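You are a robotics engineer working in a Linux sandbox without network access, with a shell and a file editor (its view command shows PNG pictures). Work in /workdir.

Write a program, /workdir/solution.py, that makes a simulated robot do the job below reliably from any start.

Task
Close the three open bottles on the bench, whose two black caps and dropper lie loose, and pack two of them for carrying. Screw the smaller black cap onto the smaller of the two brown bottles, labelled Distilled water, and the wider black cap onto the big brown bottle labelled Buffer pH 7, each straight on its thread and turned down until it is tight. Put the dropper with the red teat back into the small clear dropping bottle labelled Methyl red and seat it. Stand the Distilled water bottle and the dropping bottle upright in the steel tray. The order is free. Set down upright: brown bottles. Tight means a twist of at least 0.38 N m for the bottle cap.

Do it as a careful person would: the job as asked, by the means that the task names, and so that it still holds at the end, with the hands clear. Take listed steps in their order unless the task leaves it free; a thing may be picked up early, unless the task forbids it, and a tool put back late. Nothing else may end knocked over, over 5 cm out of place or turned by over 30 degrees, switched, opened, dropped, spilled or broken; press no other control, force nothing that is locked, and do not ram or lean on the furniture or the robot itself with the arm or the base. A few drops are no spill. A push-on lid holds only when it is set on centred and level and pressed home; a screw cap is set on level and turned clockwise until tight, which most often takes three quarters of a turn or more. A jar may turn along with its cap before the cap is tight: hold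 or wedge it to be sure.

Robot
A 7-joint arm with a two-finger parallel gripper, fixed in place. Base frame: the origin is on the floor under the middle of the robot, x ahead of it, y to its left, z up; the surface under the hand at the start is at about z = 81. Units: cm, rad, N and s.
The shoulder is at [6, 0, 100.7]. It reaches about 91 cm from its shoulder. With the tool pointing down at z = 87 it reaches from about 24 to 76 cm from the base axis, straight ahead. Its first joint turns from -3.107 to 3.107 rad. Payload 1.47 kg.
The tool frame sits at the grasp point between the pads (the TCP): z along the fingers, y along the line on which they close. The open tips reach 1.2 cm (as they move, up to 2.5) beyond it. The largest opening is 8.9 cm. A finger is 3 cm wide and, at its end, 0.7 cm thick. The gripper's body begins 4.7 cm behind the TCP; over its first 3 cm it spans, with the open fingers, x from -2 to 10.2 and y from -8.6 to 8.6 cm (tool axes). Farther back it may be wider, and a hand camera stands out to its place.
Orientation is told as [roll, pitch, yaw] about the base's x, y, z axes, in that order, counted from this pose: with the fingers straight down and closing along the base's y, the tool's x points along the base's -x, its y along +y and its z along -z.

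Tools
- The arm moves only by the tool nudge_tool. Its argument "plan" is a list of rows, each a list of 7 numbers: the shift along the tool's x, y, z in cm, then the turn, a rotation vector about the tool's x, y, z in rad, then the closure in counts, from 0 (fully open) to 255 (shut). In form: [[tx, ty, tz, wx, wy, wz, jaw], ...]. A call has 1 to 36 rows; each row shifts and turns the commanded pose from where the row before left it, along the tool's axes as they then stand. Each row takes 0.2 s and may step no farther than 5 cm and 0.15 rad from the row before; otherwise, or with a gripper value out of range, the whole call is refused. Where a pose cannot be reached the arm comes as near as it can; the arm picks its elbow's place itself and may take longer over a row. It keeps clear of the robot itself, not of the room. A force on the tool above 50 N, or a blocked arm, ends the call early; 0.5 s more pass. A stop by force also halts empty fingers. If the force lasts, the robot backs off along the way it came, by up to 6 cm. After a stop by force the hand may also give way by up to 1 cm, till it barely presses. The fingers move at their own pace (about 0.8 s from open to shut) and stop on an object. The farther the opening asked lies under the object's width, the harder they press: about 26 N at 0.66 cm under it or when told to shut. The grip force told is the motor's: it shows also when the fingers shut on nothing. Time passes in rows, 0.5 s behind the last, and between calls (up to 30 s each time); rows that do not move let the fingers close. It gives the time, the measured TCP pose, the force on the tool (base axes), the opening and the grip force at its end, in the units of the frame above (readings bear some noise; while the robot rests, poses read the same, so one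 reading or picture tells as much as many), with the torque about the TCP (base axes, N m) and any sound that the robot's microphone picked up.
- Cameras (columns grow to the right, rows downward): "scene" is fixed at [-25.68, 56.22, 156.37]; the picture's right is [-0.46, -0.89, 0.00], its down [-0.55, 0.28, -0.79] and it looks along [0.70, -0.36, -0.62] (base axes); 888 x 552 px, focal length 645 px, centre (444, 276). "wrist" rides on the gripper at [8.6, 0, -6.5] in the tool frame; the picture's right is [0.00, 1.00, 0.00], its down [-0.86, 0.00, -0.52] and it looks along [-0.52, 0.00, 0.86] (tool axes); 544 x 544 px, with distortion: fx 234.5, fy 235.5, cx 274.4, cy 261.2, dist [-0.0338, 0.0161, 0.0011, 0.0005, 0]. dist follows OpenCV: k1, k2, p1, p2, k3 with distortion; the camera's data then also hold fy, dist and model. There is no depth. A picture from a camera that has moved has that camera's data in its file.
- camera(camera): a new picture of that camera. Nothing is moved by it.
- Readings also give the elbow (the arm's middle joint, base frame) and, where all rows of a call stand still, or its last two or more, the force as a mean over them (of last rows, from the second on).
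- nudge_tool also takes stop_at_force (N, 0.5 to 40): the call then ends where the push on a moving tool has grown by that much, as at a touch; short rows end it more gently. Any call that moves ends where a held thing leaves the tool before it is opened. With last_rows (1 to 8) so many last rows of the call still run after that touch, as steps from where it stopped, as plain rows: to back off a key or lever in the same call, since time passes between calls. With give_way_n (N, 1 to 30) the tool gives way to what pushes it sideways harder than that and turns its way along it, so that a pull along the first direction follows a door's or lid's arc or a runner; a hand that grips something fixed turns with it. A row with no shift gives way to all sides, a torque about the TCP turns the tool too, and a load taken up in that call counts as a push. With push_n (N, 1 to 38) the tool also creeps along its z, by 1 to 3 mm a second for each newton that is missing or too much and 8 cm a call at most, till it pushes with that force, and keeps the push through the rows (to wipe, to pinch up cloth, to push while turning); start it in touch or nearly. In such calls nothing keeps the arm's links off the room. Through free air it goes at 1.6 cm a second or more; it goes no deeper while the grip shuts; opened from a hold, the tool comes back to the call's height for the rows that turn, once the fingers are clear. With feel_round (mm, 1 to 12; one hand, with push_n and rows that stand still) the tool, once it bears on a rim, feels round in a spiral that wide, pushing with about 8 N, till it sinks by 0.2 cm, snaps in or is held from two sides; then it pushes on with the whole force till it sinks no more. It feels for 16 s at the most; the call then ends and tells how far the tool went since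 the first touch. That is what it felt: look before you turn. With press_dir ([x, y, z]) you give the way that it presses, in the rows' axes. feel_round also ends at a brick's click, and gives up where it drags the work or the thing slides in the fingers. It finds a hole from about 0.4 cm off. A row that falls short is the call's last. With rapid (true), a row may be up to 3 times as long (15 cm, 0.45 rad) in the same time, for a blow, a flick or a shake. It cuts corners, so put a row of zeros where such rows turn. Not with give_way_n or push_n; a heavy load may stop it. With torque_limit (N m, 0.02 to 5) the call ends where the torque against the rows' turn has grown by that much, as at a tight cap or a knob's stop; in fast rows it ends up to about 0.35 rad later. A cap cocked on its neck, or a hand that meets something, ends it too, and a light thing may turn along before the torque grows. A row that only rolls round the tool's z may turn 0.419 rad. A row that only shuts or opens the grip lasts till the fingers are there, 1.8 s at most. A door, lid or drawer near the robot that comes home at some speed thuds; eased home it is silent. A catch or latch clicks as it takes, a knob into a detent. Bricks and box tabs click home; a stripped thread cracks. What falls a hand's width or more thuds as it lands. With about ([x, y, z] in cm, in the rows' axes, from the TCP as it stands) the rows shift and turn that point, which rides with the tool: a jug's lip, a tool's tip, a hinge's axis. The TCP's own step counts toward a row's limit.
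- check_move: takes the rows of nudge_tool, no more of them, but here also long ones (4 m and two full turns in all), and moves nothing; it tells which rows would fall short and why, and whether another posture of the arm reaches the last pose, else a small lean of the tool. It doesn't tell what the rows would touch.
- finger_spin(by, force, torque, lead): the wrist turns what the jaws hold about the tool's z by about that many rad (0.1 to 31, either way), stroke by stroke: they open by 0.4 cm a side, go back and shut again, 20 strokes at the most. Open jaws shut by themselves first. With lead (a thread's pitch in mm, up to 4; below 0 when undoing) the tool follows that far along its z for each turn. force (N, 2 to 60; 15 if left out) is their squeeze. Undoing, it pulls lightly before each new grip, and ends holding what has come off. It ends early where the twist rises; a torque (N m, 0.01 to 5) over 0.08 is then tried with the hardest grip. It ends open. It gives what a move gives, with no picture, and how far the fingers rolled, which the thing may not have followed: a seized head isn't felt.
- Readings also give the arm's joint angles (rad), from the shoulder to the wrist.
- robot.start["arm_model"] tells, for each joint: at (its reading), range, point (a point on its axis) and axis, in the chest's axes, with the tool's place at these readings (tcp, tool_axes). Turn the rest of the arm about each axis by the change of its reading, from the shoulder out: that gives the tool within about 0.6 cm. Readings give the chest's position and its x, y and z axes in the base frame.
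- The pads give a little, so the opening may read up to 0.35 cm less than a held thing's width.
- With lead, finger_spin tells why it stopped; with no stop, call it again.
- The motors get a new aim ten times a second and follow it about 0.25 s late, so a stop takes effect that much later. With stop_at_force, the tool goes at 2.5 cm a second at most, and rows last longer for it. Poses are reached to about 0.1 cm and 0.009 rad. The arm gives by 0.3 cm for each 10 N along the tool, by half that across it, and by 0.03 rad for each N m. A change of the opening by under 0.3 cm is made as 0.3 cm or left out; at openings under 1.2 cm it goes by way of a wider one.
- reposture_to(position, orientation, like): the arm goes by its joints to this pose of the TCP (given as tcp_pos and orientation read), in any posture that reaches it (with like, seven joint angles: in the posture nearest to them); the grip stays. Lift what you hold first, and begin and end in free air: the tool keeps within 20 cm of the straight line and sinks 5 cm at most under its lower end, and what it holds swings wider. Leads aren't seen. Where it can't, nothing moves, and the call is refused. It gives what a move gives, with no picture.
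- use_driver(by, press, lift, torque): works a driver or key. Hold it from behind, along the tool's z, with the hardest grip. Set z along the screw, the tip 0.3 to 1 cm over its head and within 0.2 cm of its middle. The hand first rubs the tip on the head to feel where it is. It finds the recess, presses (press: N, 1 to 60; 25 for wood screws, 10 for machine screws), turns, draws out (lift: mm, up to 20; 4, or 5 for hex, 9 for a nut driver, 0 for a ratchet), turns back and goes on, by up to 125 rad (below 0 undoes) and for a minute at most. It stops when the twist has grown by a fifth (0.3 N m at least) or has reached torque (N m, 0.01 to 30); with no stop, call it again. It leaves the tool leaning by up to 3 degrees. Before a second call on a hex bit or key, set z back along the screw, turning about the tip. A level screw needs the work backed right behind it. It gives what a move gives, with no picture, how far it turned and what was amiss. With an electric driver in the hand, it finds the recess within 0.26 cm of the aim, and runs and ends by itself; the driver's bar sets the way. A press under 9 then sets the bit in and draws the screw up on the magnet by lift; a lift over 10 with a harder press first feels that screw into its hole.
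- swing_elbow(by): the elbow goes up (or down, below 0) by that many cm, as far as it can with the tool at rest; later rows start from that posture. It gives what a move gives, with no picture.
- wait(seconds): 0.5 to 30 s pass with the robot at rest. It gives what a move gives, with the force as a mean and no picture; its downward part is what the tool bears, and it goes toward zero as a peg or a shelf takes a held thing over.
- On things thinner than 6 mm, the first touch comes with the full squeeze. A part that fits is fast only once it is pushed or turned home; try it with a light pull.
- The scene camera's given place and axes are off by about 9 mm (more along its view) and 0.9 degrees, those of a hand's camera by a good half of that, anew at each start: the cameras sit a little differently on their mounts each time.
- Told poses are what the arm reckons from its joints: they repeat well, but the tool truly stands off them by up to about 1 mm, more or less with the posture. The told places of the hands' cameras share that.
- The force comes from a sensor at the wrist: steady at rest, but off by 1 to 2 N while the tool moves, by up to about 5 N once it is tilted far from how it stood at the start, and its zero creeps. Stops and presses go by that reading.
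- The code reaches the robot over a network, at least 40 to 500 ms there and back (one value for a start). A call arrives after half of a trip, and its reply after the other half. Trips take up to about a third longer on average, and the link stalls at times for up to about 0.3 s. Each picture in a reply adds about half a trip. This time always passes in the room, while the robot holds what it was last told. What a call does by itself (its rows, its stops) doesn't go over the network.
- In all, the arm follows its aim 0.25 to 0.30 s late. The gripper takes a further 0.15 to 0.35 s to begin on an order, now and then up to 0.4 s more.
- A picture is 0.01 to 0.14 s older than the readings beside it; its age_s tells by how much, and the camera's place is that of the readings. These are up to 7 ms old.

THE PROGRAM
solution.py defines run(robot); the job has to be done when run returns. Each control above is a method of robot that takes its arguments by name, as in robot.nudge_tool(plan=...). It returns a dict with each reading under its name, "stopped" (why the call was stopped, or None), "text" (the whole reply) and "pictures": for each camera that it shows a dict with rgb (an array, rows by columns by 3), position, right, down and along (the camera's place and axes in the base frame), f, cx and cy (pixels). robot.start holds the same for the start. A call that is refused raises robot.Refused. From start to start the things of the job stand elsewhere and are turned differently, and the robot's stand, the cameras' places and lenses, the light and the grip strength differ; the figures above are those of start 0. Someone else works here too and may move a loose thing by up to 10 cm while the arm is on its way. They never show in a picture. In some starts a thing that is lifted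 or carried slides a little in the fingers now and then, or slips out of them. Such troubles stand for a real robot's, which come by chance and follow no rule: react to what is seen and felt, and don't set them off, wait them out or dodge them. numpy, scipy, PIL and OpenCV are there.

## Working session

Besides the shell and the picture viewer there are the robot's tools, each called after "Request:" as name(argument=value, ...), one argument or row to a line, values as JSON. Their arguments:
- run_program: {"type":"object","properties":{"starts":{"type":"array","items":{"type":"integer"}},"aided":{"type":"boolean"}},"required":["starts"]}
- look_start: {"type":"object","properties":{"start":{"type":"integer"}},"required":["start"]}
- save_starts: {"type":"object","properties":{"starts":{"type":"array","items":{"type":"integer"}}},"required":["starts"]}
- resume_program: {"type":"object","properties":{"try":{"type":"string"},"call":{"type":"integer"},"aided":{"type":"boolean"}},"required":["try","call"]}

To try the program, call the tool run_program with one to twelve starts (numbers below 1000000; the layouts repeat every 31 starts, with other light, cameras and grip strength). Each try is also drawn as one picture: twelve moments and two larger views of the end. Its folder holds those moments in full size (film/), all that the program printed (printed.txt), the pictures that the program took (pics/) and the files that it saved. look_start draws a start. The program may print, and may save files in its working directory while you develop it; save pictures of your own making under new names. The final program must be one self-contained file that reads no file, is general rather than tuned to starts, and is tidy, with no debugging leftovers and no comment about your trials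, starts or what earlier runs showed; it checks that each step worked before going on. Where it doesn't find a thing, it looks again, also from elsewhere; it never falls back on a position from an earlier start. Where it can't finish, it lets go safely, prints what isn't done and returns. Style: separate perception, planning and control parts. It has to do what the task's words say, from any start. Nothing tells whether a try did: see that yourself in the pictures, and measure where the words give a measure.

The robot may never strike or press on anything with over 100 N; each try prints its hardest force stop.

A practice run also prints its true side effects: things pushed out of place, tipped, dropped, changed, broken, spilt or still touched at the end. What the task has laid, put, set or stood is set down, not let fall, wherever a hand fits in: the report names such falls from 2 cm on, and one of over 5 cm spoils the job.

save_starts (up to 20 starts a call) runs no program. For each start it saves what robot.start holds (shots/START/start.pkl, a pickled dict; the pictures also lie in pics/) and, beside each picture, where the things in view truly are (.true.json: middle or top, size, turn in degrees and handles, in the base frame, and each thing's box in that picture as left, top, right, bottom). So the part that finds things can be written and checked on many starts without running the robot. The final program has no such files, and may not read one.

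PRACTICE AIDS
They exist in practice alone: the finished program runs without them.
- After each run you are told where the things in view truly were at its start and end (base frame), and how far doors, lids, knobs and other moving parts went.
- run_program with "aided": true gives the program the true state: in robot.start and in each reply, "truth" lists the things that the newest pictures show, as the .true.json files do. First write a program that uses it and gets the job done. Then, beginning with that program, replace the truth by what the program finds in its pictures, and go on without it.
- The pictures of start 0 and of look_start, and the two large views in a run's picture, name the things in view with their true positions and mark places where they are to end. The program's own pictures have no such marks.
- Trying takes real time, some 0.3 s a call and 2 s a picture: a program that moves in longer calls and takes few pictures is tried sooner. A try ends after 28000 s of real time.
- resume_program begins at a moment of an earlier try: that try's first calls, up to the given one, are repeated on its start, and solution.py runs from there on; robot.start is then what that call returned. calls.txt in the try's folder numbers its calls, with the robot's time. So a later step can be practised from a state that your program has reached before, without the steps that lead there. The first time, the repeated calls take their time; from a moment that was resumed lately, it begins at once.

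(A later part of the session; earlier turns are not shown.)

View /workdir/runs/059_start431/film.png

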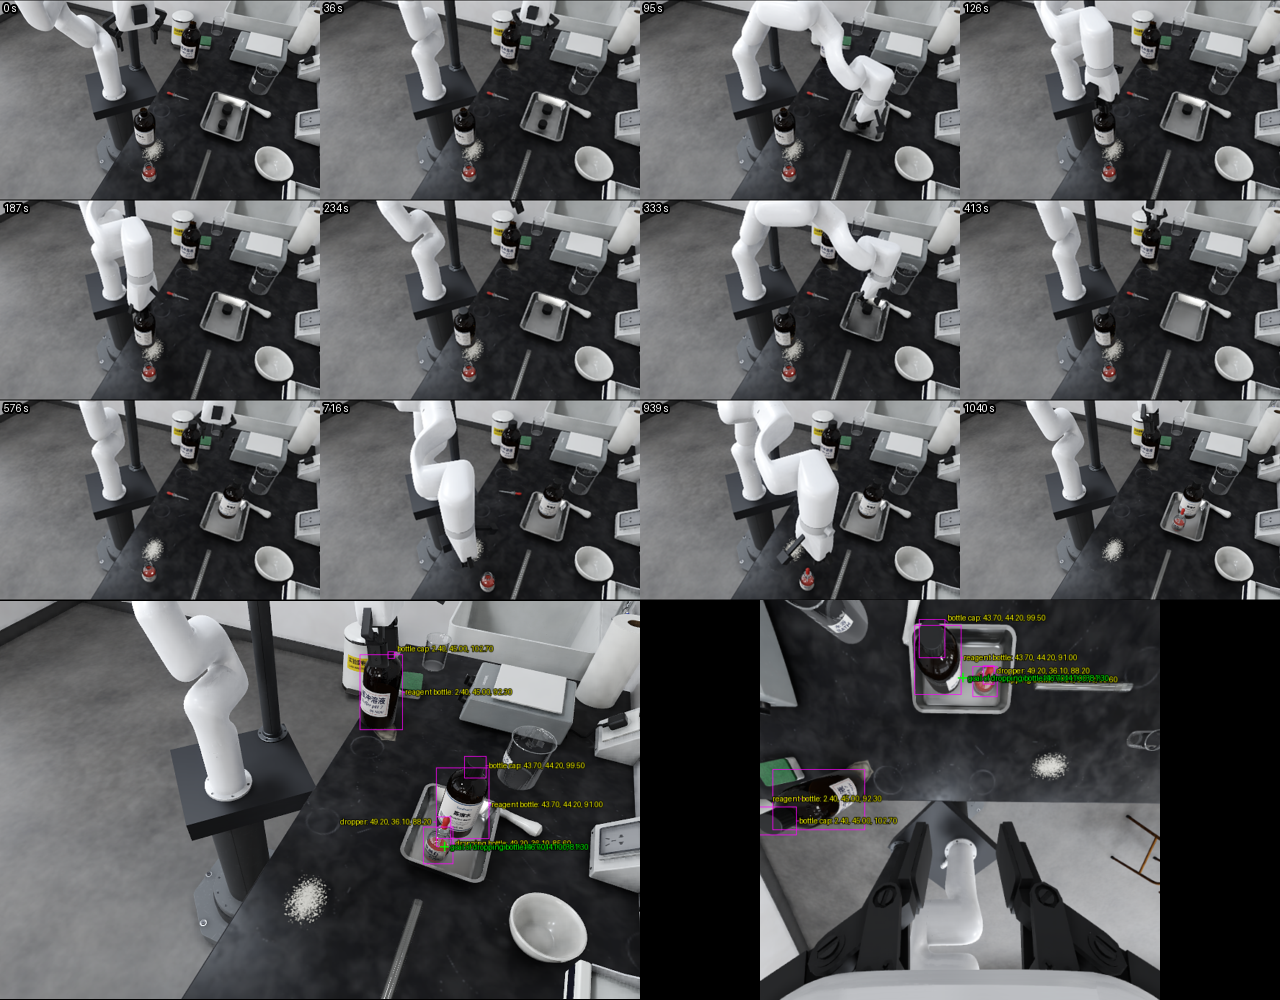

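```bash
cd /workdir && md5sum solution.py dev/final_059.py && wc -l solution.py && python -m py_compile solution.py && grep -nE "truth|open\(|pickle|imwrite|\.save\(|np\.load" solution.py | head; ls runs | tail -15
```

```text
45ba1d81ea0dafa9e57efb9e0b3174e8  solution.py
45ba1d81ea0dafa9e57efb9e0b3174e8  dev/final_059.py
1621 solution.py
057_start418
058_start415
058_start421
059_start422
059_start423
059_start424
059_start425
059_start426
059_start428
059_start429
059_start430
059_start431
059_start432
059_start433
059_start434
```

```bash
cd /workdir && for d in runs/059_start*; do echo "== $d"; cat $d/printed.txt | cut -c1-200; done | head -150
```

```text
== runs/059_start422
The small cap is on, with a twist of 0.47 N m.
The wide cap is on, with a twist of 0.59 N m.
All done.
== runs/059_start423
The small cap is on, with a twist of 0.44 N m.
The wide cap is on, with a twist of 0.58 N m.
All done.
== runs/059_start424
The small cap is on, with a twist of 0.44 N m.
The wide cap is on, with a twist of 0.62 N m.
All done.
== runs/059_start425
The small cap is on, with a twist of 0.43 N m.
The wide cap is on, with a twist of 0.57 N m.
All done.
== runs/059_start426
The small cap is on, with a twist of 0.46 N m.
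The wide cap is on, with a twist of 0.54 N m.
Looking again: the dropping bottle is no longer where it was.
All done.
== runs/059_start428
The small cap is on, with a twist of 0.47 N m.
The wide cap is on, with a twist of 0.55 N m.
All done.
== runs/059_start429
The small cap is on, with a twist of 0.46 N m.
The wide cap is on, with a twist of 0.60 N m.
Looking again: the dropping bottle is no longer where it was.
All done.
== runs/059_start430
The small cap is on, with a twist of 0.43 N m.
The wide cap is on, with a twist of 0.62 N m.
All done.
== runs/059_start431
The small cap is on, with a twist of 0.51 N m.
The wide cap is on, with a twist of 0.57 N m.
Looking again: the thing has slipped out of the fingers.
Looking again: the dropping bottle is no longer where it was.
All done.
== runs/059_start432
The small cap is on, with a twist of 0.42 N m.
The wide cap is on, with a twist of 0.59 N m.
All done.
== runs/059_start433
The small cap is on, with a twist of 0.46 N m.
The wide cap is on, with a twist of 0.59 N m.
All done.
== runs/059_start434
The small cap is on, with a twist of 0.42 N m.
The wide cap is on, with a twist of 0.60 N m.
All done.
```

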